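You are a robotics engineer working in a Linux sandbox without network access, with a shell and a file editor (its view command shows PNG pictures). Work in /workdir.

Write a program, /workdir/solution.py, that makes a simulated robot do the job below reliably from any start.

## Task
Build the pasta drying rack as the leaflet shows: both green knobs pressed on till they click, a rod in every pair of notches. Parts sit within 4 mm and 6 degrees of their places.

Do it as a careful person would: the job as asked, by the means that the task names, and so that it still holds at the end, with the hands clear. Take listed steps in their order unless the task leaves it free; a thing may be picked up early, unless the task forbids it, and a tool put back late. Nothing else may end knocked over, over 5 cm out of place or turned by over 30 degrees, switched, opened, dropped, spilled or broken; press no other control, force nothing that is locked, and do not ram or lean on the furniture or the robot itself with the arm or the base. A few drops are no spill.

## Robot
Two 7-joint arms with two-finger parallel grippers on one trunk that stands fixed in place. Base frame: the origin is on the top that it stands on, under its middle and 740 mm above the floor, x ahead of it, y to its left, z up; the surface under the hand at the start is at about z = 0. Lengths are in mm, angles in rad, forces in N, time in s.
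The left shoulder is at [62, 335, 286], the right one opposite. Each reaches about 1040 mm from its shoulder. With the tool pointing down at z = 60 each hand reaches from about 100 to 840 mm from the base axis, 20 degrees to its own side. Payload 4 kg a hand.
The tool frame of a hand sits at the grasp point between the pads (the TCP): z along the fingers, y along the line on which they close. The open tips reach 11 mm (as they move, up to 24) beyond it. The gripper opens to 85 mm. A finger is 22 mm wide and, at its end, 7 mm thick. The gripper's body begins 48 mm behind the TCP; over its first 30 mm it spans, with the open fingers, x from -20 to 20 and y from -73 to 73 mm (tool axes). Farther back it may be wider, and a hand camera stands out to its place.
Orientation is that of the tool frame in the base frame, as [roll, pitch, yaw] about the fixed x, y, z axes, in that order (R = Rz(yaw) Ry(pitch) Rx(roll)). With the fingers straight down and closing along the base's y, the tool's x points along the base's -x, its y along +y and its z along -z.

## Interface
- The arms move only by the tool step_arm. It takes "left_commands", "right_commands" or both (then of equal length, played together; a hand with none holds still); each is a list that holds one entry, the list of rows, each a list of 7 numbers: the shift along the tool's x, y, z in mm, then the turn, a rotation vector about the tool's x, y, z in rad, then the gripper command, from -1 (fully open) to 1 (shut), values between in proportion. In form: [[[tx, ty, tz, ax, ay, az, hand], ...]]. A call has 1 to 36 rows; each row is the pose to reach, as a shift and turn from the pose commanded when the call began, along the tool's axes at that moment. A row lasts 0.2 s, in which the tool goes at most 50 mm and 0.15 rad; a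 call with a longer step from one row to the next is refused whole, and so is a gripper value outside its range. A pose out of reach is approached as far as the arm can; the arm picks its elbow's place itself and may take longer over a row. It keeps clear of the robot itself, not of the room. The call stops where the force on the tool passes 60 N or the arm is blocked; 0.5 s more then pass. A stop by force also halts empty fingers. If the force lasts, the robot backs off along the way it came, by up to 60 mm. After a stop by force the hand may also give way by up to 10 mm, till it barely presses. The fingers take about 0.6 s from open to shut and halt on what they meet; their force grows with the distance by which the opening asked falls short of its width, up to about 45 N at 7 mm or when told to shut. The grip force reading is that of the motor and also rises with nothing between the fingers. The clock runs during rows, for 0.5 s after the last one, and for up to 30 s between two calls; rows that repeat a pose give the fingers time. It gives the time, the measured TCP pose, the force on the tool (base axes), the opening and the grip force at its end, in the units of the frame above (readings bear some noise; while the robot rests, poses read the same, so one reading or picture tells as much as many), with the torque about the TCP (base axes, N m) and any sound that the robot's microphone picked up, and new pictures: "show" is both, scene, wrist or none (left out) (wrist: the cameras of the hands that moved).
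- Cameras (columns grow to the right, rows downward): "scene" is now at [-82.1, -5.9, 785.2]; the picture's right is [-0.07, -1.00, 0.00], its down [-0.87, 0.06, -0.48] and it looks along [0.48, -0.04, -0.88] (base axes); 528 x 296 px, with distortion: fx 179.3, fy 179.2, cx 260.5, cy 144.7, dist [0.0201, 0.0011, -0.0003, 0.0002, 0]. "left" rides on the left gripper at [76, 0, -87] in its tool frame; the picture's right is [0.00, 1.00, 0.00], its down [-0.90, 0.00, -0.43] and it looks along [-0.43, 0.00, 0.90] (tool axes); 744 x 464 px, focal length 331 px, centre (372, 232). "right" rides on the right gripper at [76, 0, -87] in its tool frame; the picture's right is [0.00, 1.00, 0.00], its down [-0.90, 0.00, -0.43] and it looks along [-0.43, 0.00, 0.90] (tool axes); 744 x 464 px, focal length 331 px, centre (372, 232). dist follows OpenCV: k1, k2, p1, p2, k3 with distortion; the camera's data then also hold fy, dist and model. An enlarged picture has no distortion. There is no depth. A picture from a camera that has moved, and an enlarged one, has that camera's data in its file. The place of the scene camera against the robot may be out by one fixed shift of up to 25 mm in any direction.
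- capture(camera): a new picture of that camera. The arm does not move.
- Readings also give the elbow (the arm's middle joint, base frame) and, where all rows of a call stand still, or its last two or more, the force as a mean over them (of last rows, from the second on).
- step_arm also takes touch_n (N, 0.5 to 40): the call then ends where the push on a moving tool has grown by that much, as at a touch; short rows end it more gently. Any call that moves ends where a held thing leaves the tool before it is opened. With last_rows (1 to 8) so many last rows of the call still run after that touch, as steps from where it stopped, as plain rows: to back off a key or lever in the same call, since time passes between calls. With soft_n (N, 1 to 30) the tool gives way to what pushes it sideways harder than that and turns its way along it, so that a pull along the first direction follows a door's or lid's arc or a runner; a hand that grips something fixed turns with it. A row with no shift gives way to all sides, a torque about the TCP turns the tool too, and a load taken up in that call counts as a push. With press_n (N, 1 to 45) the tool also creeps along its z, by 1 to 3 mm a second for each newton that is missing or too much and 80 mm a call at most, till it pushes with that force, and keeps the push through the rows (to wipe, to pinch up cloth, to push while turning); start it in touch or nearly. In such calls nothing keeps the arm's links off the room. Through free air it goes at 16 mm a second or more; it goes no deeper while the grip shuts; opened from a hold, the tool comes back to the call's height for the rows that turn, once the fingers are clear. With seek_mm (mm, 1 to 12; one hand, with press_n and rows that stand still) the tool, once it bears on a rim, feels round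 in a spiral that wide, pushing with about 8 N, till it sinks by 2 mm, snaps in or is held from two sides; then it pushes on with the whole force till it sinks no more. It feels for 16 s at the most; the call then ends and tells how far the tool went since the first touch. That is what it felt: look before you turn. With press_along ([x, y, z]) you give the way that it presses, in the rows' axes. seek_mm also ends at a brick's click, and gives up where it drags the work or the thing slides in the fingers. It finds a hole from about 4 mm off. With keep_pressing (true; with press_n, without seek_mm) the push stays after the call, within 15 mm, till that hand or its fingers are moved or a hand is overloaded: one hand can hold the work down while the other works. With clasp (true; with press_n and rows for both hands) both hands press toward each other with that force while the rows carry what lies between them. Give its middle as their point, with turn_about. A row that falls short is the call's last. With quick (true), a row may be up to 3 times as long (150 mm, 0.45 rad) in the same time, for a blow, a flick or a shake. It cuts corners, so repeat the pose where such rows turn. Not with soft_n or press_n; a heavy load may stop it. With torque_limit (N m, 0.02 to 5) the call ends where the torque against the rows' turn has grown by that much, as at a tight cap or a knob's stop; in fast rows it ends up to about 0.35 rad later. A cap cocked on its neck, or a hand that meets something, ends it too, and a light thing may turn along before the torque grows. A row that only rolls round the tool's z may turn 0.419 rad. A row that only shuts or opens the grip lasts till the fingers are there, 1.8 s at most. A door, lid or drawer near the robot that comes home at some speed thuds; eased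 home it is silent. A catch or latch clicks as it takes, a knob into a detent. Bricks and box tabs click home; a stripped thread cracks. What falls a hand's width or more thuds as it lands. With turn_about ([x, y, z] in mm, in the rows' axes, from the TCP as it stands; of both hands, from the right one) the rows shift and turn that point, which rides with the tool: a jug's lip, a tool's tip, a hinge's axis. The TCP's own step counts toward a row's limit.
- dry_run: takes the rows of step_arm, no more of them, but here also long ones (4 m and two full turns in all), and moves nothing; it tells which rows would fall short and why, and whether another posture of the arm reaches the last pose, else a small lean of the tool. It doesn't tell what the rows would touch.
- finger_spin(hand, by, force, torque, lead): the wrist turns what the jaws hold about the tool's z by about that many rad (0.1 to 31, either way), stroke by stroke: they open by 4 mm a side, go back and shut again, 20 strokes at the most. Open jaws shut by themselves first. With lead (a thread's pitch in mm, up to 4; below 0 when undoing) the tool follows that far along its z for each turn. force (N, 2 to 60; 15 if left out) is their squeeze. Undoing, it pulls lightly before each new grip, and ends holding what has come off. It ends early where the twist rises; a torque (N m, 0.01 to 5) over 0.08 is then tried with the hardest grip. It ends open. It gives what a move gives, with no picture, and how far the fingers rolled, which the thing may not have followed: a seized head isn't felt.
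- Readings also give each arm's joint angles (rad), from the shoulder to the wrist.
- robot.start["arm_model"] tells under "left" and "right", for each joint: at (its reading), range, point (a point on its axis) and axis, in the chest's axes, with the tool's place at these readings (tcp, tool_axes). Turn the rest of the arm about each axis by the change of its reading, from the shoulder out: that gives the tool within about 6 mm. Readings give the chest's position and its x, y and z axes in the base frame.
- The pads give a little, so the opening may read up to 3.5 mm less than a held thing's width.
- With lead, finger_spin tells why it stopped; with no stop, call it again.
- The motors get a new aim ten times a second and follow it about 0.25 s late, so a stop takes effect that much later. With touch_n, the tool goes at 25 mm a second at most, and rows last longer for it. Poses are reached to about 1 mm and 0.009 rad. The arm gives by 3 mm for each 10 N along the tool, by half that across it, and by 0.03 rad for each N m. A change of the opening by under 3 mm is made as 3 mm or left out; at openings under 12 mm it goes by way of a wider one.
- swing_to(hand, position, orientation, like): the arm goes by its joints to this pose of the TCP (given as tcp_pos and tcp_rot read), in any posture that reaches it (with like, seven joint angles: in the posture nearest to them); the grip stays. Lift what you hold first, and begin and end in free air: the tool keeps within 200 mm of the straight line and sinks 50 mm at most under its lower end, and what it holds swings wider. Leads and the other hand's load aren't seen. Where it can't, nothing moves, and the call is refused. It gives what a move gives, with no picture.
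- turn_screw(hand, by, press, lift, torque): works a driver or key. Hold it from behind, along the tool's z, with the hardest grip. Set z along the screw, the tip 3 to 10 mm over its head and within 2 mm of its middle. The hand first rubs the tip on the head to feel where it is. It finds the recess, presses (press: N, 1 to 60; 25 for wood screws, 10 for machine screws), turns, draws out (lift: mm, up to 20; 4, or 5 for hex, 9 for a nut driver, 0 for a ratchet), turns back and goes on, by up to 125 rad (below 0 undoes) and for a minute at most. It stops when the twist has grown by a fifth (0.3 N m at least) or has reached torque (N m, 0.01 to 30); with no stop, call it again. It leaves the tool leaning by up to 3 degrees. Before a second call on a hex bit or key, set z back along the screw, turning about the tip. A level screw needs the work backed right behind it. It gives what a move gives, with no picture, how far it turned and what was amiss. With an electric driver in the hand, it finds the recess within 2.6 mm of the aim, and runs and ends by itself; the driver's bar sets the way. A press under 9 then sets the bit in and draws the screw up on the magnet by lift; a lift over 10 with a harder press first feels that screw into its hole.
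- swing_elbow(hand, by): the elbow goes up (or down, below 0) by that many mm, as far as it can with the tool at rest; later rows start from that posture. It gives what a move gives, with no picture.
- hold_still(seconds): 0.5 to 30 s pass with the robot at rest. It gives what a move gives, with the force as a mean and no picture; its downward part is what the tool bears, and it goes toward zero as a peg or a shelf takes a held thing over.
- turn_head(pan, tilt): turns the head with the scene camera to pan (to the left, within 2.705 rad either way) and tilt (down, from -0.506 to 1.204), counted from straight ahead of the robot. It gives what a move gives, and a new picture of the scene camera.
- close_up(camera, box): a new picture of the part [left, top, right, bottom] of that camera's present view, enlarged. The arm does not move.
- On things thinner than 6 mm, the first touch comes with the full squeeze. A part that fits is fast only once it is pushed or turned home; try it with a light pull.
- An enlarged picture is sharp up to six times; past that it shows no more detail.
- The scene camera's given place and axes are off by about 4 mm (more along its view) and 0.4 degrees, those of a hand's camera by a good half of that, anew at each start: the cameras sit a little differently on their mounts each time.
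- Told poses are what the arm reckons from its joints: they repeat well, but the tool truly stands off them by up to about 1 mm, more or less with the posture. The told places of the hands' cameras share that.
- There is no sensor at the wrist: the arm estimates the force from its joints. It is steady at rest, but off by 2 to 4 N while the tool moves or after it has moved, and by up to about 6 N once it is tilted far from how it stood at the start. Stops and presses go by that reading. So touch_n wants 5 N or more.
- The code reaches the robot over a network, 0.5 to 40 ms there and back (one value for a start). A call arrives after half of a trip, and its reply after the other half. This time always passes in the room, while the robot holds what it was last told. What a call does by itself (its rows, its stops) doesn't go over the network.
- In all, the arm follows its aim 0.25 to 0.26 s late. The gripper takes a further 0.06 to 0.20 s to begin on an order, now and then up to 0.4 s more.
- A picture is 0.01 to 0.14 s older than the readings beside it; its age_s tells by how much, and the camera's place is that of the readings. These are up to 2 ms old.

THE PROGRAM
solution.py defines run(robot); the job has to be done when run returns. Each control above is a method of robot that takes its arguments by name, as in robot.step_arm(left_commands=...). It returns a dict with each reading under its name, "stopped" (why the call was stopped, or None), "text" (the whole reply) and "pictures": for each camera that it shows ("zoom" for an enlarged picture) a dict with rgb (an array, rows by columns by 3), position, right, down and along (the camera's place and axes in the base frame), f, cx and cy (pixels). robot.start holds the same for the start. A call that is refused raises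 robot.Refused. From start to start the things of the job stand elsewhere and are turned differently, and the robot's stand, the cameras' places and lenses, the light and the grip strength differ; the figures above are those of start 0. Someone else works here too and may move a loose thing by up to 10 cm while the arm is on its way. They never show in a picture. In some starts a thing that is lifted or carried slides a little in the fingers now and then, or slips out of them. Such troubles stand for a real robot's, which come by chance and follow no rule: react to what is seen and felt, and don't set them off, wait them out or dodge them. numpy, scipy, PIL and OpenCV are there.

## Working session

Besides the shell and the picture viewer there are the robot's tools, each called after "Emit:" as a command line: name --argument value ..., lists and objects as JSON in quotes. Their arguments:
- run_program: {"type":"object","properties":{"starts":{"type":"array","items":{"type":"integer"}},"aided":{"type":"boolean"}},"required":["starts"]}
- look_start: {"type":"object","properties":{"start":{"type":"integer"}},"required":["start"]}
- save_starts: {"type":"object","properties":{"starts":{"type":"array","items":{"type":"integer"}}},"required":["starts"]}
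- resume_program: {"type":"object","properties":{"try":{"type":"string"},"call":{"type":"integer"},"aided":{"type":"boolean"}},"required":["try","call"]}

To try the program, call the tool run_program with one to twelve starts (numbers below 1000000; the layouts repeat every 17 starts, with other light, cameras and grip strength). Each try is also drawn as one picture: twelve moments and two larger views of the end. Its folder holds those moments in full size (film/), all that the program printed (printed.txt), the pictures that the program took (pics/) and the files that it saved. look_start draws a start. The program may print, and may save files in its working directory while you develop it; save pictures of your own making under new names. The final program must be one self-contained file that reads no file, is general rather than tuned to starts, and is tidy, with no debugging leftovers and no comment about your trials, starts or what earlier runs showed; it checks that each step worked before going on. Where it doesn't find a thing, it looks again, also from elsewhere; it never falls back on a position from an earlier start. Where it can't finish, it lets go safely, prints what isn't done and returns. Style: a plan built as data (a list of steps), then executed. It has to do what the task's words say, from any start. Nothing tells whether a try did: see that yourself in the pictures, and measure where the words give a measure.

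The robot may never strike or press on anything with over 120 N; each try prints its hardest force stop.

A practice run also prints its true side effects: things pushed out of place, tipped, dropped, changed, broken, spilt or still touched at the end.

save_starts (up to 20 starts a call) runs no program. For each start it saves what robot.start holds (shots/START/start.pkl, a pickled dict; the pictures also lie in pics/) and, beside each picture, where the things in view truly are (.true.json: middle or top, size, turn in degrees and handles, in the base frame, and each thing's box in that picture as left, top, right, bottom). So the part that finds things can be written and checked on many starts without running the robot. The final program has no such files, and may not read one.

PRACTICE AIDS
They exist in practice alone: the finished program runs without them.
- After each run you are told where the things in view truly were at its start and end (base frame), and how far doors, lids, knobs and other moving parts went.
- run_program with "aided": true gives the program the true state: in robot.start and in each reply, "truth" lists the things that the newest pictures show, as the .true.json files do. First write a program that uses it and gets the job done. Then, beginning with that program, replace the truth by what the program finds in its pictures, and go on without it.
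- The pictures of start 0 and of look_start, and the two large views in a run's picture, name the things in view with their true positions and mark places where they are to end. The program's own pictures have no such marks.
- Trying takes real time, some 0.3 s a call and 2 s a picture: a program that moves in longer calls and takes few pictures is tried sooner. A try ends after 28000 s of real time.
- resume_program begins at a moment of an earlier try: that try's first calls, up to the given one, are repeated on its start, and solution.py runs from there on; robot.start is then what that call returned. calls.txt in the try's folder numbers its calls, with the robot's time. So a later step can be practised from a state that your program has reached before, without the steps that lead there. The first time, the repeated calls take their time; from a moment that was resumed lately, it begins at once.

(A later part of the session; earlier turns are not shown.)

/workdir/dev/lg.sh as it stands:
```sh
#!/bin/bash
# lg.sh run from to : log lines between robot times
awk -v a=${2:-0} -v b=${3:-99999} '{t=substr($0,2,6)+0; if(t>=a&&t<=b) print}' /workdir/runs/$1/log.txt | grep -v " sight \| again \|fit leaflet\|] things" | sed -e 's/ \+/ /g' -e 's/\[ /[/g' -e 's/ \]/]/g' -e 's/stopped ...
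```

```bash
cd /workdir && ls && wc -l src/*.py && dev/lg.sh 020_start34 380 1100 200
```

```text
dev
pics
runs
shots
solution.py
src
start0
   82 src/a_geometry.py
  235 src/b_shapes.py
   88 src/c_kinematics.py
  328 src/d_vision.py
  178 src/e_search.py
  143 src/f_hand.py
  217 src/g_motion.py
  138 src/h_plan.py
  161 src/i_workshop.py
  368 src/j_builder.py
   42 src/z_run.py
 1980 total
[383.8] fit examine arm [290.5 275.3 7.7] rpy[0. 0.2 95.1] sup 0.91 fill 0.78 found 1275 miss 88 len 699 #22 moved [-0.3 0.1 -0.5] rpy[-0. 0.2 -0.] 
[391.9] fit held arm (1) [290. 275.3 8.] rpy[-0.3 0. -85.1] sup 1.00 fill 0.99 found 401 miss 1 len 186 #23 moved [-0.3 0.5 0.4] rpy[0. 0.2 -0.3]  grip [58.3 0.5 27.8] rpy[-180. -0.2 -179.7]
[393.6] route right [[295.0, 217.0, 98.0], [212.0, 153.0, 313.0], [255.0, -147.0, 333.0]]
[399.0] fit held arm (1) [312.2 -142.7 301.6] rpy[0.2 -2.7 -175.1] sup 1.00 fill 0.98 found 690 miss 17 len 355 #24 moved [0.9 -0.1 -3.7] rpy[0.1 -2.8 0.1]  grip [57.4 0.4 31.5] rpy[-179.9 2.7 -179.8]
[401.4] fit held arm (1) [318.6 -208.9 282.1] rpy[0. 0. -174.9] sup 0.98 fill 0.96 found 689 miss 35 len 366 #25 moved [-0.1 0. 0.2] rpy[0. 0. 0.]  grip [57.5 0.4 31.4] rpy[-179.9 2.6 -179.8]
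[401.4] fit mate post [315.5 -177.3 21.5] rpy[-0. 0. 94.5] sup 0.97 fill 0.62 found 1459 miss 96 len 740 #26 moved [0.1 -0.4 1.1] rpy[-0.3 -0.1 -0.] 
[407.8] insert arm 1 short 0.7 rel [-0.9 -0.6 0.7] rpy[0.1 0.7 0.2] F [0.1 -0.6 7.8]
[412.8] fit inspect arm 1 [315.2 -177.6 221.2] rpy[0. -0.3 -175.2] sup 1.00 fill 0.98 found 588 miss 59 len 372 #27 moved [0.3 0.4 -0.3] rpy[0. -0.3 -0.] 
[412.8] STEP arm 2 cpu 75
[412.8] choice right cost 0.7 thing [204. 275. 22.] grasp (57, 13) lean 0 tool [229.3 223.8 37.] rpy[-180. -0. 116.] setdown False q [1.21 0.86 -0. 1.06 -0. 1.22 0.81]
[412.8] route right [[253.0, -183.0, 332.0], [298.0, -79.0, 376.0], [274.0, 246.0, 142.0]]
[422.5] fit examine arm [204.3 274.8 8.3] rpy[0. 0. 116.] sup 0.92 fill 0.79 found 1309 miss 83 len 707 #28 moved [-0.2 0.1 -0.3] rpy[0. 0.1 -0.] 
[429.9] fit held arm (1) [204.6 274.4 8.2] rpy[-0.2 -0. -64.2] sup 1.00 fill 0.99 found 401 miss 3 len 185 #29 moved [0.1 0.4 -0.5] rpy[-0. -0.3 -0.2]  grip [56.8 0.4 27.9] rpy[180. 0.3 -179.8]
[436.4] fit held arm (1) [294.5 67.3 298.7] rpy[0.2 -5. -175.] sup 1.00 fill 0.99 found 644 miss 23 len 355 #30 moved [1.3 -0.1 -5.8] rpy[0. -4.7 0.1]  grip [55.5 0.3 33.7] rpy[180. 5. -179.9]
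[436.4] route right [[240.0, 63.0, 333.0], [243.0, 13.0, 368.0], [243.0, -4.0, 311.0]]
[439.8] fit held arm (1) [301.9 0.5 281.8] rpy[-0.1 -0.2 -175.4] sup 1.00 fill 0.97 found 636 miss 18 len 357 #31 moved [-0. 0. 0.] rpy[-0. 0. -0.]  grip [55.6 0.3 33.7] rpy[180. 5. -179.9]
[439.8] fit mate post [298. 32. 22.4] rpy[0. -0.1 94.5] sup 0.99 fill 0.63 found 1582 miss 66 len 743 #32 moved [-0.6 0.1 1.7] rpy[-0.1 -0.1 -0.4] 
[445.5] insert arm 2 short -0.7 rel [-0.7 -0.2 -0.7] rpy[0. 0.3 -0.1] F [-0.5 -1.7 6.5]
[450.3] fit inspect arm 2 [298.2 31.4 221.6] rpy[0. -0.5 -175.4] sup 0.99 fill 0.97 found 594 miss 56 len 380 #33 moved [0. 0.4 -0.9] rpy[0. -0.5 -0.2] 
[450.3] STEP tie bar cpu 78
[450.3] choice right cost 0.4 thing [347. 281. 14.] grasp (-30, 6) lean 0.0 tool [350.1 250.9 34.6] rpy[-180. 0.3 -84.9] setdown False q [1.17 0.89 -0. 1.02 -0. 1.23 -2.65]
[458.5] fit examine bar [347.2 280.4 8.1] rpy[-0. 0.4 95.] sup 0.99 fill 0.90 found 1040 miss 25 len 825 #34 moved [-0.5 0.3 0.] rpy[-0. 0.7 -0.1] 
[466.1] fit held bar (1) [347.2 280.2 6.6] rpy[0.4 0.6 94.6] sup 1.00 fill 1.00 found 246 miss 2 len 216 #35 moved [0.2 0.1 -1.6] rpy[0. 0.3 -0.2]  grip [-30.1 0.1 27.4] rpy[-180. -0.3 -179.8]
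[467.4] route right [[350.0, 250.0, 70.0], [350.0, 250.0, 240.0], [321.0, 89.0, 330.0]]
[471.5] fit held bar (1) [319.1 118.8 301.5] rpy[0.4 -0.2 94.7] sup 1.00 fill 1.00 found 454 miss 1 len 386 #36 moved [0. 0. 0.] rpy[0. -0.2 0.]  grip [-30.2 0.1 27.4] rpy[-180. -0.1 -179.8]
[474.5] fit held bar (1) [279.2 -74.6 283.3] rpy[0.2 0.3 94.4] sup 0.98 fill 1.00 found 460 miss 9 len 388 #37 moved [0.3 0. 0.1] rpy[0. -0.1 0.]  grip [-30.5 0.1 27.4] rpy[-180. -0. -179.8]
[474.5] fit mate post [315.6 -176.6 23.2] rpy[-0.2 -0. 94.9] sup 0.98 fill 0.89 found 368 miss 22 len 221 #38 moved [0.6 -0.2 1.8] rpy[-0.2 -0. 0.4] 
[474.5] fit mate post [297.7 32. 22.4] rpy[0.1 0. 94.7] sup 0.85 fill 0.64 found 406 miss 52 len 239 #39 moved [-0. 0.2 -0.] rpy[0. 0.1 0.2] 
[479.1] reply right [309.6 -102.5 274.5] rpy[179.8 -0.2 -85.4] w 22.0 F [-0.2 0.1 2.3] ["touch
[479.1] insert tie bar short -1.8 rel [0.1 -0.5 -1.8] rpy[0.2 0.2 -0.2] F [-0.2 0.1 2.3]
[483.6] fit inspect tie bar [307.2 -72.4 247.2] rpy[0. -0.2 94.6] sup 1.00 fill 0.98 found 500 miss 0 len 469 #40 moved [-0. -0.7 -1.6] rpy[0. -0.2 0.] 
[483.6] STEP knob 1 cpu 81
[483.6] choice left cost 0.9 thing [498. 186. 20.] grasp (0, 20) lean 0.0 tool [498.5 185.6 36.9] rpy[-180. -0. -91.1] setdown False q [0.29 0.63 0. 1.53 -0. 0.98 1.3]
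[498.6] fit examine knob [498.6 186.2 7.3] rpy[-0.1 0. 170.3] sup 0.93 fill 0.88 found 321 miss 30 len 351 #41 moved [0.1 0.6 0.7] rpy[-0.1 -0. 171.4] 
[507.0] fit held knob (1) [496.8 186.6 7.3] rpy[2.7 0.7 95.] sup 0.98 fill 0.89 found 123 miss 5 len 128 #42 moved [0.7 0.8 -0.4] rpy[3. 0.6 0.]  grip [-1.7 0.8 31.] rpy[-177. -0.6 180.]
[508.2] route left [[497.0, 186.0, 73.0], [420.0, 93.0, 368.0], [309.0, -119.0, 341.0]]
[513.8] fit held knob (1) [308.6 -117.9 310.6] rpy[0. 0.6 94.6] sup 0.98 fill 0.83 found 127 miss 4 len 130 #43 moved [0.1 0. -0.3] rpy[0.1 0.4 -0.]  grip [-1.8 0.8 31.2] rpy[-176.9 -1. 180.]
[516.0] fit held knob (1) [313.4 -177.7 301.7] rpy[-0. -0. 94.7] sup 0.99 fill 0.86 found 168 miss 2 len 170 #44 moved [-0.1 0. 0.2] rpy[-0. -0.1 0.]  grip [-1.7 0.8 31.] rpy[-176.9 -0.8 179.9]
[516.0] fit mate post [315.7 -176.6 21.8] rpy[0. -0. 93.9] sup 0.99 fill 0.94 found 418 miss 5 len 296 #45 moved [0. -0.1 -1.5] rpy[0.2 0. -0.9] 
[520.6] reply left [315.3 -179. 291.3] rpy[-176.8 0.9 -85.3] w 24.8 F [0.2 1.1 1.5] ["touch
[520.6] insert knob 1 short 0.1 rel [-0.1 -0.2 0.1] rpy[-0.1 -0.1 -0.1] F [0.2 1.1 1.5]
[522.7] reply left [315.4 -180.2 289.8] rpy[-176.7 0.3 -85.2] w 24.8 F [-0.2 2.8 18.1] ['heard: snap']
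[529.2] fit inspect knob 1 [315.8 -176.7 259.9] rpy[0.1 -0.4 95.1] sup 0.98 fill 1.00 found 175 miss 5 len 180 #46 moved [-0.1 0.1 -0.4] rpy[0.1 -0.4 0.3] 
[529.2] STEP knob 2 cpu 85
[529.2] choice right cost 2.0 thing [491. 38. 12.] grasp (0, 20) lean 0.0 tool [491.5 37.5 29.2] rpy[180. 0. 43.1] setdown False q [0.62 0.77 -0. 1.28 -0. 1.09 0.14]
[538.0] route right [[131.0, -671.0, 398.0], [424.0, -379.0, 306.0], [526.0, 1.0, 134.0]]
[548.5] fit examine knob [491.1 37.5 -0.7] rpy[-0. 0. -3.4] sup 0.95 fill 0.66 found 324 miss 28 len 352 #47 moved [-0.4 -0. 0.4] rpy[-0. 0. -1.5] 
[555.3] fit held knob (1) [491.6 36.3 -1.4] rpy[0.8 0.7 -138.3] sup 0.96 fill 0.46 found 114 miss 4 len 119 #48 moved [0.7 0.5 -0.5] rpy[1.2 0.4 -0.]  grip [-1.6 0.5 31.2] rpy[-178.8 -0.4 -180.]
[556.5] route right [[492.0, 37.0, 66.0], [508.0, -60.0, 338.0], [303.0, -26.0, 340.0]]
[563.0] fit held knob (1) [304.1 -27.8 307.5] rpy[0.1 0.7 -85.4] sup 1.00 fill 0.74 found 130 miss 0 len 130 #49 moved [0.2 -0. -0.4] rpy[-0.1 0.2 -0.]  grip [-1.8 0.5 31.6] rpy[-179. -0.6 -180.]
[565.8] fit held knob (1) [298.3 31.4 300.] rpy[-0. 0.4 -85.4] sup 0.99 fill 0.69 found 159 miss 2 len 161 #50 moved [-0.1 0. 0.1] rpy[-0. -0.1 -0.]  grip [-1.7 0.5 31.5] rpy[-179. -0.5 -180.]
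[565.8] fit mate post [298. 31.4 21.6] rpy[0.1 0.1 94.6] sup 0.91 fill 0.81 found 379 miss 41 len 272 #51 moved [-0.6 -0.2 -0.8] rpy[0. 0.1 -0.] 
[570.6] reply right [298.6 34.5 291.4] rpy[-179. 0.2 94.7] w 24.5 F [-0.3 -0.5 1.4] ["touch
[570.6] insert knob 2 short -0.2 rel [-0.8 0.4 -0.2] rpy[-0. 0.3 -0.2] F [-0.3 -0.5 1.4]
[572.7] reply right [298.7 34.7 290.3] rpy[-179.2 -0.2 94.7] w 24.5 F [-1.2 -0.5 17.4] ['heard: snap']
[580.0] fit inspect knob 2 [298.3 31.9 259.4] rpy[-0.1 -0. 94.8] sup 1.00 fill 0.91 found 172 miss 0 len 172 #52 moved [0.1 0.1 -0.7] rpy[-0.1 -0. -0.1] 
[580.0] STEP rod 1 cpu 87
[580.0] choice right cost 5.0 thing [435. -392. 24.] grasp (-50, 0) lean 0.0 tool [434.9 -342.2 35.1] rpy[-180. 1.1 90.] setdown False q [-0.01 0.47 0. 1.83 0.02 0.84 1.57]
[580.0] route right [[300.0, 34.0, 375.0], [437.0, -42.0, 369.0], [485.0, -340.0, 140.0]]
[590.8] fit examine rod [435.1 -395. 25.9] rpy[0. -0.1 89.9] sup 0.99 fill 0.92 found 745 miss 6 len 752 #53 moved [-2.6 -0.2 2.1] rpy[0. -1.2 -0.1] 
[597.6] fit held rod (1) [436.4 -394.5 27.9] rpy[0.1 -0.7 -90.2] sup 1.00 fill 0.91 found 174 miss 0 len 174 #54 moved [-0.6 0.1 2.2] rpy[0. -1.1 -0.2]  grip [-50.5 0.1 8.6] rpy[-180. 1.1 -179.8]
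[598.8] route right [[436.0, -344.0, 72.0], [462.0, -376.0, 268.0], [358.0, -209.0, 318.0]]
[603.4] fit held rod (3) [362.3 -266. 286.4] rpy[-0.4 27.2 -86.3] sup 0.90 fill 0.85 found 165 miss 53 len 219 #55 moved [6.6 -1.8 -20.3] rpy[-0.4 27. -0.8]  grip [-57.4 -1.7 28.8] rpy[179.6 -25.9 -17
[603.4] TROUBLE Trouble("the seat can't be reached with this grip") ['carry_out:1939', 'insert:1863', 'sight:1836']
[676.8] fit inspect post 1 [315.5 -177.1 21.7] rpy[0.1 0. 95.4] sup 1.00 fill 0.87 found 773 miss 82 len 600 #56 moved [-0.1 0. -0.3] rpy[0.1 0. 0.6] 
[676.8] fit inspect post 2 [298. 32.2 21.1] rpy[0.1 -0.1 95.1] sup 0.91 fill 0.84 found 1194 miss 129 len 876 #57 moved [-0.1 -0.2 -0.8] rpy[0.1 -0.1 0.2] 
[676.8] fit inspect arm 1 [315.6 -176.9 222.] rpy[-0.2 -0.2 -175.2] sup 0.97 fill 0.94 found 3502 miss 286 len 1824 #58 moved [0.5 -0.2 0.3] rpy[-0.2 -0.2 -0.1] 
[676.8] fit inspect arm 2 [298.3 32.2 222.4] rpy[-0.3 -0.1 -175.3] sup 0.99 fill 0.94 found 4175 miss 299 len 2063 #59 moved [0. -0.3 1.3] rpy[-0.3 -0.1 -0.1] 
[676.8] fit inspect tie bar [307.1 -72. 247.9] rpy[0.2 -0. 94.6] sup 0.95 fill 0.89 found 2211 miss 227 len 1598 #60 moved [0.6 0. 0.5] rpy[0.2 -0. -0.3] 
[676.8] fit inspect knob 1 [315.8 -177.2 260.] rpy[-0.2 0.6 94.6] sup 0.96 fill 0.97 found 354 miss 15 len 370 #61 moved [-0.1 0.3 -0.2] rpy[-0.2 0.6 -0.2] 
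[676.8] fit inspect knob 2 [298.4 32.5 260.3] rpy[-0. -0.2 94.3] sup 0.94 fill 0.98 found 341 miss 22 len 362 #62 moved [0.6 -0.1 0.7] rpy[-0. -0.2 -0.5] 
[676.8] fit inspect rod 1 [351.3 -93.8 243.3] rpy[-0. -1.1 94.8] sup 0.20 fill 0.02 found 365 miss 1377 len 1743 #63 moved [-24.9 -2.4 -0.8] rpy[-0. -1.1 0.1] 
[676.8] fit inspect rod 2 [265.9 -75.9 244.6] rpy[-0. 0.1 93.9] sup 0.13 fill 0.02 found 265 miss 1614 len 1879 #64 moved [-0. 1.2 0.3] rpy[-0. 0.1 -0.8] 
[676.8] fit inspect rod 3 [383. -85.4 243.7] rpy[0. 1.1 95.] sup 0.13 fill 0.02 found 215 miss 1427 len 1643 #65 moved [-19.1 0.3 -0.3] rpy[0. 1.1 0.2] 
[676.8] fit inspect rod 4 [231.4 -66.8 244.6] rpy[-0. -0.3 94.4] sup 0.10 fill 0.02 found 161 miss 1555 len 1717 #66 moved [12. -0.1 0.2] rpy[-0. -0.3 -0.3] 
[676.8] fit inspect rod 5 [415.7 -81.3 243.5] rpy[-0. -0.2 95.2] sup 0.20 fill 0.05 found 278 miss 1186 len 1464 #67 moved [-17.8 2.5 -0.4] rpy[-0. -0.2 0.5] 
[676.8] fit inspect rod 6 [196.3 -57.6 242.6] rpy[0. 0.2 93.8] sup 0.12 fill 0.02 found 185 miss 1357 len 1542 #68 moved [24. -0.9 -1.9] rpy[0. 0.2 -0.9] 
[676.8] STEP rod 1 cpu 106
[676.8] TROUBLE Trouble('there is no place to set the part down') ['carry_out:1928', 'set_down:1903']
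[758.2] fit inspect post 1 [315.1 -176.3 21.5] rpy[0.3 -0.2 95.7] sup 1.00 fill 0.90 found 616 miss 94 len 436 #69 moved [0.7 0.5 -0.6] rpy[0.3 -0.2 0.9] 
[758.2] fit inspect post 2 [298.2 32.1 21.7] rpy[0.1 0. 95.3] sup 0.99 fill 0.85 found 1136 miss 41 len 751 #70 moved [-0.2 -0.4 -0.4] rpy[0.1 0. 0.4] 
[758.2] fit inspect arm 1 [315.6 -177.2 222.] rpy[-0.6 0.1 -175.2] sup 0.97 fill 0.94 found 3548 miss 254 len 1860 #71 moved [0.6 0.1 0.6] rpy[-0.6 0.1 -0.1] 
[758.2] fit inspect arm 2 [298.3 32.3 222.4] rpy[-0.4 -0.1 -175.3] sup 0.99 fill 0.93 found 4130 miss 286 len 2053 #72 moved [0.2 -0.1 0.7] rpy[-0.4 -0.1 -0.2] 
[758.2] fit inspect tie bar [307.3 -72.5 248.1] rpy[-0.4 -0. 94.6] sup 0.96 fill 0.89 found 2309 miss 130 len 1768 #73 moved [-0. 0.1 0.5] rpy[-0.4 -0. -0.2] 
[758.2] fit inspect knob 1 [315.7 -177.1 260.2] rpy[0. -0.9 95.] sup 0.92 fill 0.97 found 348 miss 31 len 379 #74 moved [-0.1 0.5 0.2] rpy[0. -0.9 0.2] 
[758.2] fit inspect knob 2 [298.5 32.4 260.3] rpy[0. 0.1 94.7] sup 0.94 fill 0.97 found 340 miss 20 len 360 #75 moved [0.3 0.1 0.2] rpy[0. 0.1 -0.2] 
[758.2] fit inspect rod 1 [350.2 -87.2 244.7] rpy[-0. -0.3 94.9] sup 0.20 fill 0.03 found 372 miss 1382 len 1754 #76 moved [-18. -1.9 0.5] rpy[-0. -0.3 0.2] 
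[758.2] fit inspect rod 2 [266. -76.2 245.2] rpy[0. -0.1 94.] sup 0.13 fill 0.02 found 246 miss 1637 len 1883 #77 moved [-0.1 1.1 1.] rpy[0. -0.1 -0.7] 
[758.2] fit inspect rod 3 [383.7 -84.7 244.1] rpy[-0. 0.4 94.6] sup 0.13 fill 0.01 found 205 miss 1422 len 1626 #78 moved [-18.3 -0.5 -0.1] rpy[-0. 0.4 -0.1] 
[758.2] fit inspect rod 4 [228.5 -61.2 245.] rpy[0. -0.1 94.6] sup 0.11 fill 0.01 found 178 miss 1576 len 1754 #79 moved [18. 2.3 0.8] rpy[0. -0.1 -0.1] 
[758.2] fit inspect rod 5 [423.2 -86.7 244.4] rpy[0. 0.1 93.5] sup 0.22 fill 0.06 found 307 miss 1214 len 1521 #80 moved [-23.6 -4.6 0.1] rpy[0. 0.1 -1.2] 
[758.2] fit inspect rod 6 [194.8 -63.1 245.] rpy[-0. 0.6 94.3] sup 0.14 fill 0.01 found 219 miss 1432 len 1651 #81 moved [18.9 1.1 0.8] rpy[-0. 0.6 -0.4] 
[758.2] STEP rod 1 cpu 121
[758.2] TROUBLE Trouble('there is no place to set the part down') ['carry_out:1928', 'set_down:1903']
[844.2] fit inspect post 1 [315.1 -176.6 21.7] rpy[0.3 -0.1 95.1] sup 1.00 fill 0.89 found 649 miss 54 len 434 #82 moved [0.5 0.4 -0.4] rpy[0.3 -0.1 0.3] 
[844.2] fit inspect post 2 [298.4 32.3 21.6] rpy[0. -0. 95.3] sup 0.96 fill 0.86 found 1154 miss 71 len 771 #83 moved [0.1 -0.5 -0.4] rpy[0. -0. 0.5] 
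[844.2] fit inspect arm 1 [315.6 -177.3 222.3] rpy[-0.3 0. -175.2] sup 0.99 fill 0.95 found 3531 miss 249 len 1823 #84 moved [0.7 0.4 0.6] rpy[-0.3 0. 0.] 
[844.2] fit inspect arm 2 [298.4 32.2 222.3] rpy[-0.4 -0.1 -175.3] sup 0.99 fill 0.93 found 4232 miss 275 len 2104 #85 moved [0.2 -0. 0.7] rpy[-0.4 -0.1 -0.1] 
[844.2] fit inspect tie bar [307. -72.4 247.9] rpy[0.3 -0. 94.6] sup 0.96 fill 0.90 found 2286 miss 150 len 1594 #86 moved [-0.1 0.4 0.3] rpy[0.3 -0. -0.2] 
[844.2] fit inspect knob 1 [315.8 -177. 260.2] rpy[-0.2 -0.5 94.8] sup 0.94 fill 0.99 found 360 miss 23 len 383 #87 moved [-0.1 0.5 0.] rpy[-0.2 -0.5 -0.] 
[844.2] fit inspect knob 2 [298.5 32.5 260.3] rpy[0. -0.4 94.9] sup 0.97 fill 0.99 found 359 miss 11 len 370 #88 moved [0.3 0.1 0.1] rpy[0. -0.4 0.1] 
[844.2] fit inspect rod 1 [350.8 -99. 244.2] rpy[0. -1.1 94.4] sup 0.22 fill 0.03 found 400 miss 1338 len 1739 #89 moved [-29.8 -1.5 -0.] rpy[0. -1.1 -0.3] 
[844.2] fit inspect rod 2 [264.5 -52.5 244.3] rpy[-0. 0.4 93.9] sup 0.11 fill 0.01 found 217 miss 1558 len 1775 #90 moved [23.7 0.7 -0.] rpy[-0. 0.4 -0.8] 
[844.2] fit inspect rod 3 [383.9 -91. 244.7] rpy[-0. -0.2 94.8] sup 0.12 fill 0.01 found 195 miss 1455 len 1650 #91 moved [-24.6 -0.1 0.6] rpy[-0. -0.2 0.1] 
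[844.2] fit inspect rod 4 [229.2 -60.7 245.] rpy[-0. -0.3 95.2] sup 0.09 fill 0.01 found 135 miss 1586 len 1721 #92 moved [18.5 1.6 0.6] rpy[-0. -0.3 0.6] 
[844.2] fit inspect rod 5 [420.5 -87.7 244.2] rpy[0. 0.1 96.5] sup 0.18 fill 0.04 found 272 miss 1253 len 1526 #93 moved [-24.3 -1.9 0.1] rpy[0. 0.1 1.9] 
[844.2] fit inspect rod 6 [196. -70.2 243.9] rpy[-0. -0.2 94.4] sup 0.08 fill 0.01 found 110 miss 1456 len 1567 #94 moved [11.7 0.5 -0.6] rpy[-0. -0.2 -0.2] 
[844.2] STEP rod 1 cpu 136
[844.2] TROUBLE Trouble('there is no place to set the part down') ['carry_out:1928', 'set_down:1903']
[926.2] fit inspect post 1 [315.3 -176.9 21.5] rpy[0.2 -0. 95.6] sup 1.00 fill 0.89 found 622 miss 87 len 438 #95 moved [0.2 0.2 -0.5] rpy[0.2 -0. 0.8] 
[926.2] fit inspect post 2 [298.5 32.3 21.6] rpy[-0. -0. 95.] sup 0.94 fill 0.83 found 1165 miss 69 len 783 #96 moved [0.1 -0.6 -0.4] rpy[-0. -0. 0.1] 
[926.2] fit inspect arm 1 [315.6 -177.2 222.1] rpy[-0.2 -0. -175.2] sup 0.99 fill 0.95 found 3510 miss 248 len 1829 #97 moved [0.5 0.2 0.6] rpy[-0.2 -0. 0.] 
[926.2] fit inspect arm 2 [298.4 32.1 222.4] rpy[-0.2 -0.1 -175.3] sup 0.99 fill 0.94 found 4151 miss 324 len 2088 #98 moved [-0. 0.1 0.8] rpy[-0.2 -0.1 -0.1] 
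[926.2] fit inspect tie bar [307.1 -72.4 248.1] rpy[0.3 0. 94.6] sup 0.93 fill 0.89 found 2275 miss 182 len 1610 #99 moved [0. 0.1 0.5] rpy[0.3 0. -0.2] 
[926.2] fit inspect knob 1 [315.8 -177.1 260.1] rpy[0. -0.4 95.] sup 0.94 fill 0.99 found 353 miss 21 len 374 #100 moved [-0.1 0.3 0.1] rpy[0. -0.4 0.1] 
[926.2] fit inspect knob 2 [298.6 32.4 260.2] rpy[0. -0.2 94.5] sup 0.94 fill 0.98 found 341 miss 23 len 364 #101 moved [0.3 -0.2 0.1] rpy[0. -0.2 -0.3] 
[926.2] fit inspect rod 1 [352.1 -98.9 244.4] rpy[0. 0.1 94.9] sup 0.19 fill 0.03 found 349 miss 1377 len 1726 #102 moved [-29.8 -2.8 0.2] rpy[0. 0.1 0.2] 
[926.2] fit inspect rod 2 [266.8 -67.9 245.6] rpy[0. 0.1 94.7] sup 0.17 fill 0.02 found 293 miss 1419 len 1711 #103 moved [8.2 -0.3 1.2] rpy[0. 0.1 0.] 
[926.2] fit inspect rod 3 [383. -85. 244.2] rpy[0. 0.6 95.1] sup 0.13 fill 0.02 found 217 miss 1444 len 1661 #104 moved [-18.6 0.4 0.] rpy[0. 0.6 0.4] 
[926.2] fit inspect rod 4 [231.3 -79. 245.1] rpy[-0. 0.1 93.9] sup 0.12 fill 0.02 found 200 miss 1581 len 1781 #105 moved [0. 1.1 0.7] rpy[-0. 0.1 -0.8] 
[926.2] fit inspect rod 5 [416.6 -88.4 244.8] rpy[0. 0.6 93.4] sup 0.16 fill 0.05 found 221 miss 1216 len 1437 #106 moved [-24.7 2.1 0.7] rpy[0. 0.6 -1.3] 
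[926.2] fit inspect rod 6 [196.2 -59.9 243.1] rpy[0. 0.3 94.1] sup 0.12 fill 0.01 found 176 miss 1356 len 1532 #107 moved [22. -0.5 -1.4] rpy[0. 0.3 -0.6] 
[926.2] STEP rod 1 cpu 151
[926.2] TROUBLE Trouble('there is no place to set the part down') ['carry_out:1928', 'set_down:1903']
[1007.9] fit inspect post 1 [315.3 -176.7 21.4] rpy[0.2 -0.1 95.8] sup 1.00 fill 0.87 found 641 miss 74 len 442 #108 moved [0.3 0.2 -0.5] rpy[0.2 -0.1 1.] 
[1007.9] fit inspect post 2 [298.2 32.5 23.7] rpy[0. -0.2 95.] sup 0.95 fill 0.83 found 1171 miss 62 len 796 #109 moved [0.2 -0.4 1.8] rpy[0. -0.2 0.1] 
[1007.9] fit inspect arm 1 [315.5 -177.2 222.] rpy[-0.3 0. -175.2] sup 0.97 fill 0.94 found 3557 miss 269 len 1855 #110 moved [0.6 0. 0.6] rpy[-0.3 0. -0.] 
[1007.9] fit inspect arm 2 [298.3 32.2 222.3] rpy[-0.3 -0.2 -175.3] sup 0.99 fill 0.95 found 4134 miss 313 len 2068 #111 moved [0.1 -0.5 -1.4] rpy[-0.3 -0.2 -0.1] 
[1007.9] fit inspect tie bar [307.2 -72.4 248.] rpy[0.3 0.2 94.8] sup 0.95 fill 0.89 found 2328 miss 266 len 1951 #112 moved [0.3 0.1 -0.6] rpy[0.3 0.2 -0.1] 
[1007.9] fit inspect knob 1 [315.6 -177.5 260.1] rpy[0.2 0.2 95.2] sup 0.94 fill 0.99 found 286 miss 19 len 305 #113 moved [-0.3 0.5 0.2] rpy[0.2 0.2 0.3] 
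[1007.9] fit inspect knob 2 [298.4 32.6 260.2] rpy[0.1 -0.6 94.8] sup 0.97 fill 0.99 found 362 miss 10 len 372 #114 moved [0.9 -0.1 -2.] rpy[0.1 -0.6 -0.] 
[1007.9] fit inspect rod 1 [348.2 -69.5 243.9] rpy[0. -0.1 94.8] sup 0.21 fill 0.02 found 409 miss 1410 len 1819 #115 moved [-0.2 -1.3 -0.2] rpy[0. -0.1 0.2] 
[1007.9] fit inspect rod 2 [264. -54.1 245.2] rpy[0. 0.1 95.5] sup 0.12 fill 0.01 found 213 miss 1574 len 1787 #116 moved [22.1 1.3 1.] rpy[0. 0.1 0.9] 
[1007.9] fit inspect rod 3 [383.3 -90.4 244.3] rpy[-0. 0.3 95.1] sup 0.12 fill 0.01 found 201 miss 1439 len 1641 #117 moved [-23.9 0.3 0.2] rpy[-0. 0.3 0.5] 
[1007.9] fit inspect rod 4 [230.3 -60.6 245.5] rpy[0. -0.1 93.8] sup 0.09 fill 0.01 found 151 miss 1590 len 1740 #118 moved [18.4 0.5 1.3] rpy[0. -0.1 -0.9] 
[1007.9] fit inspect rod 5 [417.5 -87.9 244.2] rpy[-0. 0.1 93.9] sup 0.18 fill 0.04 found 266 miss 1260 len 1526 #119 moved [-24.3 1.1 0.1] rpy[-0. 0.1 -0.7] 
[1007.9] fit inspect rod 6 [194.4 -63. 244.3] rpy[-0. 0.5 94.2] sup 0.11 fill 0.01 found 170 miss 1442 len 1612 #120 moved [19.1 1.4 0.] rpy[-0. 0.5 -0.4] 
[1007.9] STEP rod 1 cpu 165
[1007.9] TROUBLE Trouble('there is no place to set the part down') ['carry_out:1928', 'set_down:1903']
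[1007.9] END cpu 165.676699625
```

```bash
cd /workdir && cat src/a_geometry.py src/h_plan.py src/z_run.py
```

```text
import itertools
from contextlib import suppress
from dataclasses import dataclass, field, replace

import cv2
import numpy as np
from scipy.sparse.csgraph import dijkstra
from scipy.spatial import ConvexHull
from scipy.spatial.distance import cdist
from scipy.spatial.transform import Rotation

# ----------------------------------------------------------------------------
# Poses (4 x 4 matrices; mm and rad)
# ----------------------------------------------------------------------------

HANDS = ("left", "right")
X, Y, Z = np.eye(3)


def pose(position=(0, 0, 0), turn=(0, 0, 0)):
    """A pose from a position and a rotation vector or rotation matrix."""
    out = np.eye(4)
    turn = np.asarray(turn, float)
    out[:3, :3] = turn if turn.ndim == 2 else cv2.Rodrigues(turn)[0]
    out[:3, 3] = position
    return out


def shift(x=0.0, y=0.0, z=0.0):
    return pose((x, y, z))


def spin(axis, angle):
    return pose(turn=axis * angle)


def inverse(a):
    return pose(-a[:3, :3].T @ a[:3, 3], a[:3, :3].T)


def apply(a, points):
    return np.asarray(points, float) @ a[:3, :3].T + a[:3, 3]


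def turn_of(a):
    return Rotation.from_matrix(a[:3, :3]).as_rotvec()


def yaw_of(a):
    return float(np.arctan2(a[1, 0], a[0, 0]))


def gap(a, b):
    """The distance and the angle between two poses."""
    d = inverse(a) @ b
    return float(np.linalg.norm(d[:3, 3])), float(np.linalg.norm(turn_of(d)))


def blend(a, b, share):
    d = inverse(a) @ b
    return a @ pose(d[:3, 3] * share, turn_of(d) * share)


def unit(v):
    v = np.asarray(v, float)
    return v / np.maximum(np.linalg.norm(v, axis=-1, keepdims=True), 1e-9)


def wrap(angle):
    return (angle + np.pi) % (2 * np.pi) - np.pi


TOOL_DOWN = pose(turn=np.diag([-1.0, 1.0, -1.0]))


def tool_down(position, heading, lean=0.0):
    """The tool pointing down, its camera toward the heading, the fingers leaning toward the camera's side."""
    return shift(*position) @ spin(Z, heading + np.pi) @ TOOL_DOWN @ spin(Y, lean)


class Trouble(Exception):
    """Something did not go as planned."""
# ----------------------------------------------------------------------------
# How each kind of part is handled, and the plan
# ----------------------------------------------------------------------------


@dataclass(eq=False)
class Grasp:
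    """The pads close along the frame's y over the point (x, z), the finger tips reaching depth beyond it.

    A grasp that is not final serves only to set the part down in a better way.
    """
    point: tuple
    depth: float
    width: float
    lean: float = 0.0
    cost: float = 0.0
    final: bool = True
    frame: np.ndarray = field(default_factory=lambda: np.eye(4))

    @property
    def tool(self):
        """The tool's pose in the part's frame."""
        return (self.frame @ shift(self.point[0], 0, self.point[1]) @ TOOL_DOWN @ spin(Y, self.lean)
                @ shift(z=self.depth - fingertip(self.width)))

    @property
    def opening(self):
        return self.width + 13

    @property
    def release(self):
        return self.width + 9


def stick_grasps(width, height):
    """Grasps of a stick from each of its four sides: slanting near an end, or from above at several places."""
    ways = [(92, 15, 0.87, 1.0), *((x, 11 + 10 * abs(lean), lean, 0.5 + abs(x) / 90 + 2 * abs(lean))
                                   for x in (0, -80, 80) for lean in (0, -0.4, 0.4))]
    return [Grasp((x, above - high / 2), 8, wide, lean, cost, False, shift(z=height / 2) @ spin(X, k * QUARTER))
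            for x, above, lean, cost in ways for k, (wide, high) in enumerate([(width, height), (height, width)] * 2)]


def side_grasps(heights, width, tilt):
    """Grasps from above of a part that ought to stand but lies, tilted by that much."""
    return [Grasp((0, z), 7 - 6 * abs(lean), width, side * (tilt + lean), 0.5 + 2 * abs(lean) + (z != heights[0]), False)
            for z in heights for side in (-1, 1) for lean in (0, -0.3, 0.3)]


@dataclass
class Handling:
    """grasps: the ways to hold a part. symmetries: the moves that leave it as it is.
    entry: how far above its seat it meets its mates. play: how far off it may be and still go in.
    far_looks (any one), near_look: where it is held (toward the camera, aside, above the seat) for the
    camera to see it and its mates. marks: its own points that are looked at closely.
    rests: how to set it down, the better way first, each with the grasp that takes it up again.
    push: the force by which it is felt to be home. drop: from how far above its seat it is let go instead.
    """
    grasps: list
    symmetries: list
    entry: float
    play: float
    far_looks: list
    near_look: tuple
    marks: list
    rests: list
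    push: float = 10.0
    drop: float = 0.0


def turns(count):
    return [spin(Z, 2 * np.pi * k / count) for k in range(count)]


UPRIGHT, ON_END = np.eye(4), spin(Y, -QUARTER)
POST_GRASPS = [Grasp((0, 190), 9, 24), Grasp((0, 190), 9, 24, 0.26, 1.0), Grasp((0, 190), 9, 24, -0.26, 0.8),
               Grasp((0, 188), 9, 24, -0.44, 1.6), Grasp((-3, 180), 7, 24, -0.61, 2.5),
               *side_grasps((110, 40, 175), 24, QUARTER), Grasp((-3, 140), 8, 24, -0.8, 1.0, False)]
ARM_GRASPS = [Grasp((0, 13), 8.6, 22), Grasp((57, 13), 8.6, 22, 0, 0.5), Grasp((92, 13), 8.6, 22, 0, 1.8),
              *(Grasp((x, 13), 7, 22, lean, 1.2 + x / 60) for x in (0, 57, 92) for lean in (-0.35, 0.35))]
BAR_GRASPS = [Grasp((-30, 6), 3.4, 22), Grasp((-60, 6), 3.4, 22, 0, 0.8), Grasp((-30, 6), 1, 22, 0.3, 2.5),
              Grasp((-30, 6), 1, 22, -0.3, 2.5)]
KNOB_GRASPS = [Grasp((0, 20), 13.6, 25), Grasp((0, 20), 11, 25, 0.35, 1.5), Grasp((0, 20), 11, 25, -0.35, 1.5),
               *side_grasps((19.5,), 25, KNOB_TILT), Grasp((0, 3), 4.5, 18, -2.18, 1.0, False),
               *(Grasp((0, 0), 3, KNOB_HEIGHT, 0, 3.0, False, shift(z=13) @ spin(X, side * QUARTER)) for side in (-1, 1)),
               Grasp((-2.6, 18), 7, 25, -0.61, 1.0, False)]
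ROD_GRASPS = [Grasp((-50, 0), 12, 12), Grasp((-50, 0), 4.5, 12, 0, 1.5), Grasp((-70, 0), 4.5, 12, 0, 2.0),
              *(Grasp((-50, 0), 1.8, 12, lean, 4.0) for lean in (-0.3, 0.3)),
              *(Grasp((x, 0), 4.5, 12, 0, 0.5 + abs(x) / 90, False) for x in (0, -105, 50, 105))]
HANDLING = {
    "post": Handling(POST_GRASPS, turns(4), entry=30, play=2.0, far_looks=[(-15, 25, 75), (-15, -25, 75)], near_look=(0, 0, 45),
                     marks=[(0, 0, 0), (0, 0, 60)], rests=[(UPRIGHT, POST_GRASPS[0]), (spin(Y, QUARTER), POST_GRASPS[-1])]),
    "arm": Handling(ARM_GRASPS + stick_grasps(22, ARM_HEIGHT), turns(2), entry=49.5, play=2.0,
                    far_looks=[(0, -35, 85)], near_look=(0, 32, 62), marks=[(-30, 0, 26), (0, 0, 26)],
                    rests=[(UPRIGHT, ARM_GRASPS[1]), (ON_END, stick_grasps(22, ARM_HEIGHT)[0])]),
    "bar": Handling(BAR_GRASPS + stick_grasps(22, BAR_HEIGHT),
                    turns(2) + [turn @ shift(z=BAR_HEIGHT) @ spin(X, np.pi) for turn in turns(2)], entry=23.5, play=1.3,
                    far_looks=[(-190, -28, 55), (-110, -55, 60), (-40, -80, 120), (-40, 80, 120)], near_look=(0, 28, 36), marks=[(-120, 0, 12), (-95, 0, 12)],
                    rests=[(UPRIGHT, BAR_GRASPS[0]), (ON_END, stick_grasps(22, BAR_HEIGHT)[0])], push=8.0),
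    "knob": Handling(KNOB_GRASPS, turns(24), entry=11, play=1.2, far_looks=[(-60, 0, 48)], near_look=(0, 0, 39),
                     marks=[(0, 0, 5), (0, 0, 21)], rests=[(UPRIGHT, KNOB_GRASPS[0]), (spin(Y, KNOB_TILT), KNOB_GRASPS[-1])], push=6.0),
    "rod": Handling(ROD_GRASPS, [turn @ spin(X, roll) for roll in (0, -0.25, 0.25, -0.5, 0.5) for turn in turns(2)], entry=10, play=2.0,
                    far_looks=[(-190, 0, 65), (-90, 0, 90), (0, -80, 140), (0, 80, 140)], near_look=(0, 0, 40),
                    marks=[(-135, 0, 0), (-110, 0, 0)], rests=[(UPRIGHT, ROD_GRASPS[1])], push=6.0, drop=2.5),
}


@dataclass
class Step:
    """A part of this kind goes to this point of its mate, or midway between these points of its two mates."""
    name: str
    kind: str
    mates: tuple
    point: tuple
    turn: float = 0.0
    clicks: bool = False

    def mouths(self, built):
        """Where the part first meets each mate."""
        return np.array([apply(built[mate].pose, self.point + HANDLING[self.kind].entry * Z) for mate in self.mates])

    def goal(self, built):
        mouths = self.mouths(built)
        heading = yaw_of(built["base"].pose) if len(mouths) == 1 else np.arctan2(*(mouths[1] - mouths[0])[1::-1])
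        return shift(*mouths.mean(axis=0) - HANDLING[self.kind].entry * Z) @ spin(Z, heading + self.turn)


# The rods go to the two sides by turns, so that the rack stays balanced.
PLAN = [
    Step("post 1", "post", ("base",), (-POST_SPAN, 0, SLAB_TOP)),
    Step("post 2", "post", ("base",), (POST_SPAN, 0, SLAB_TOP)),
    Step("arm 1", "arm", ("post 1",), (0, 0, SHOULDER), turn=QUARTER),
    Step("arm 2", "arm", ("post 2",), (0, 0, SHOULDER), turn=QUARTER),
    Step("tie bar", "bar", ("post 1", "post 2"), (0, 0, SHOULDER + ARM_HEIGHT)),
    Step("knob 1", "knob", ("post 1",), (0, 0, SHOULDER + ARM_HEIGHT + BAR_HEIGHT + 0.5), clicks=True),
    Step("knob 2", "knob", ("post 2",), (0, 0, SHOULDER + ARM_HEIGHT + BAR_HEIGHT + 0.5), clicks=True),
    *(Step(f"rod {number}", "rod", ("arm 1", "arm 2"), (notch, 0, NOTCH_FLOOR + ROD_RADIUS))
      for number, notch in enumerate(sorted(NOTCHES, key=abs), 1)),
]
# ----------------------------------------------------------------------------
# The job
# ----------------------------------------------------------------------------

MOST_GOES, MOST_SURVEYS = 8, 16


def work(builder):
    """Carries out the plan. Everything is surveyed at first, after each setback, and at the end as a check."""
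    goes, tuned = dict.fromkeys((step.name for step in PLAN), 0), False
    for _ in range(MOST_SURVEYS):
        try:
            builder.survey()
            if not tuned:
                builder.tune_cameras()
                tuned = True
            if all(map(builder.is_done, PLAN)):
                return
            for step in itertools.filterfalse(builder.is_done, PLAN):
                while not builder.is_done(step):
                    if goes[step.name] == MOST_GOES:
                        return
                    goes[step.name] += 1
                    DEBUG('step', step, builder)
                    builder.carry_out(step)
                builder.setbacks = 0
        except Trouble as trouble:
            print(f"Setback: {trouble}.")
            DEBUG('trouble', trouble, builder)
            builder.setbacks += 1
            builder.back_off()


def run(robot):
    builder = Builder(robot)
    work(builder)
    builder.back_off()
    for hand in builder.hands:
        with suppress(Trouble):
            builder.park(hand)
    left = [step.name for step in PLAN if not builder.is_done(step)]
    print("Not done: " + ", ".join(left) + "." if left else "The rack is built.")
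```

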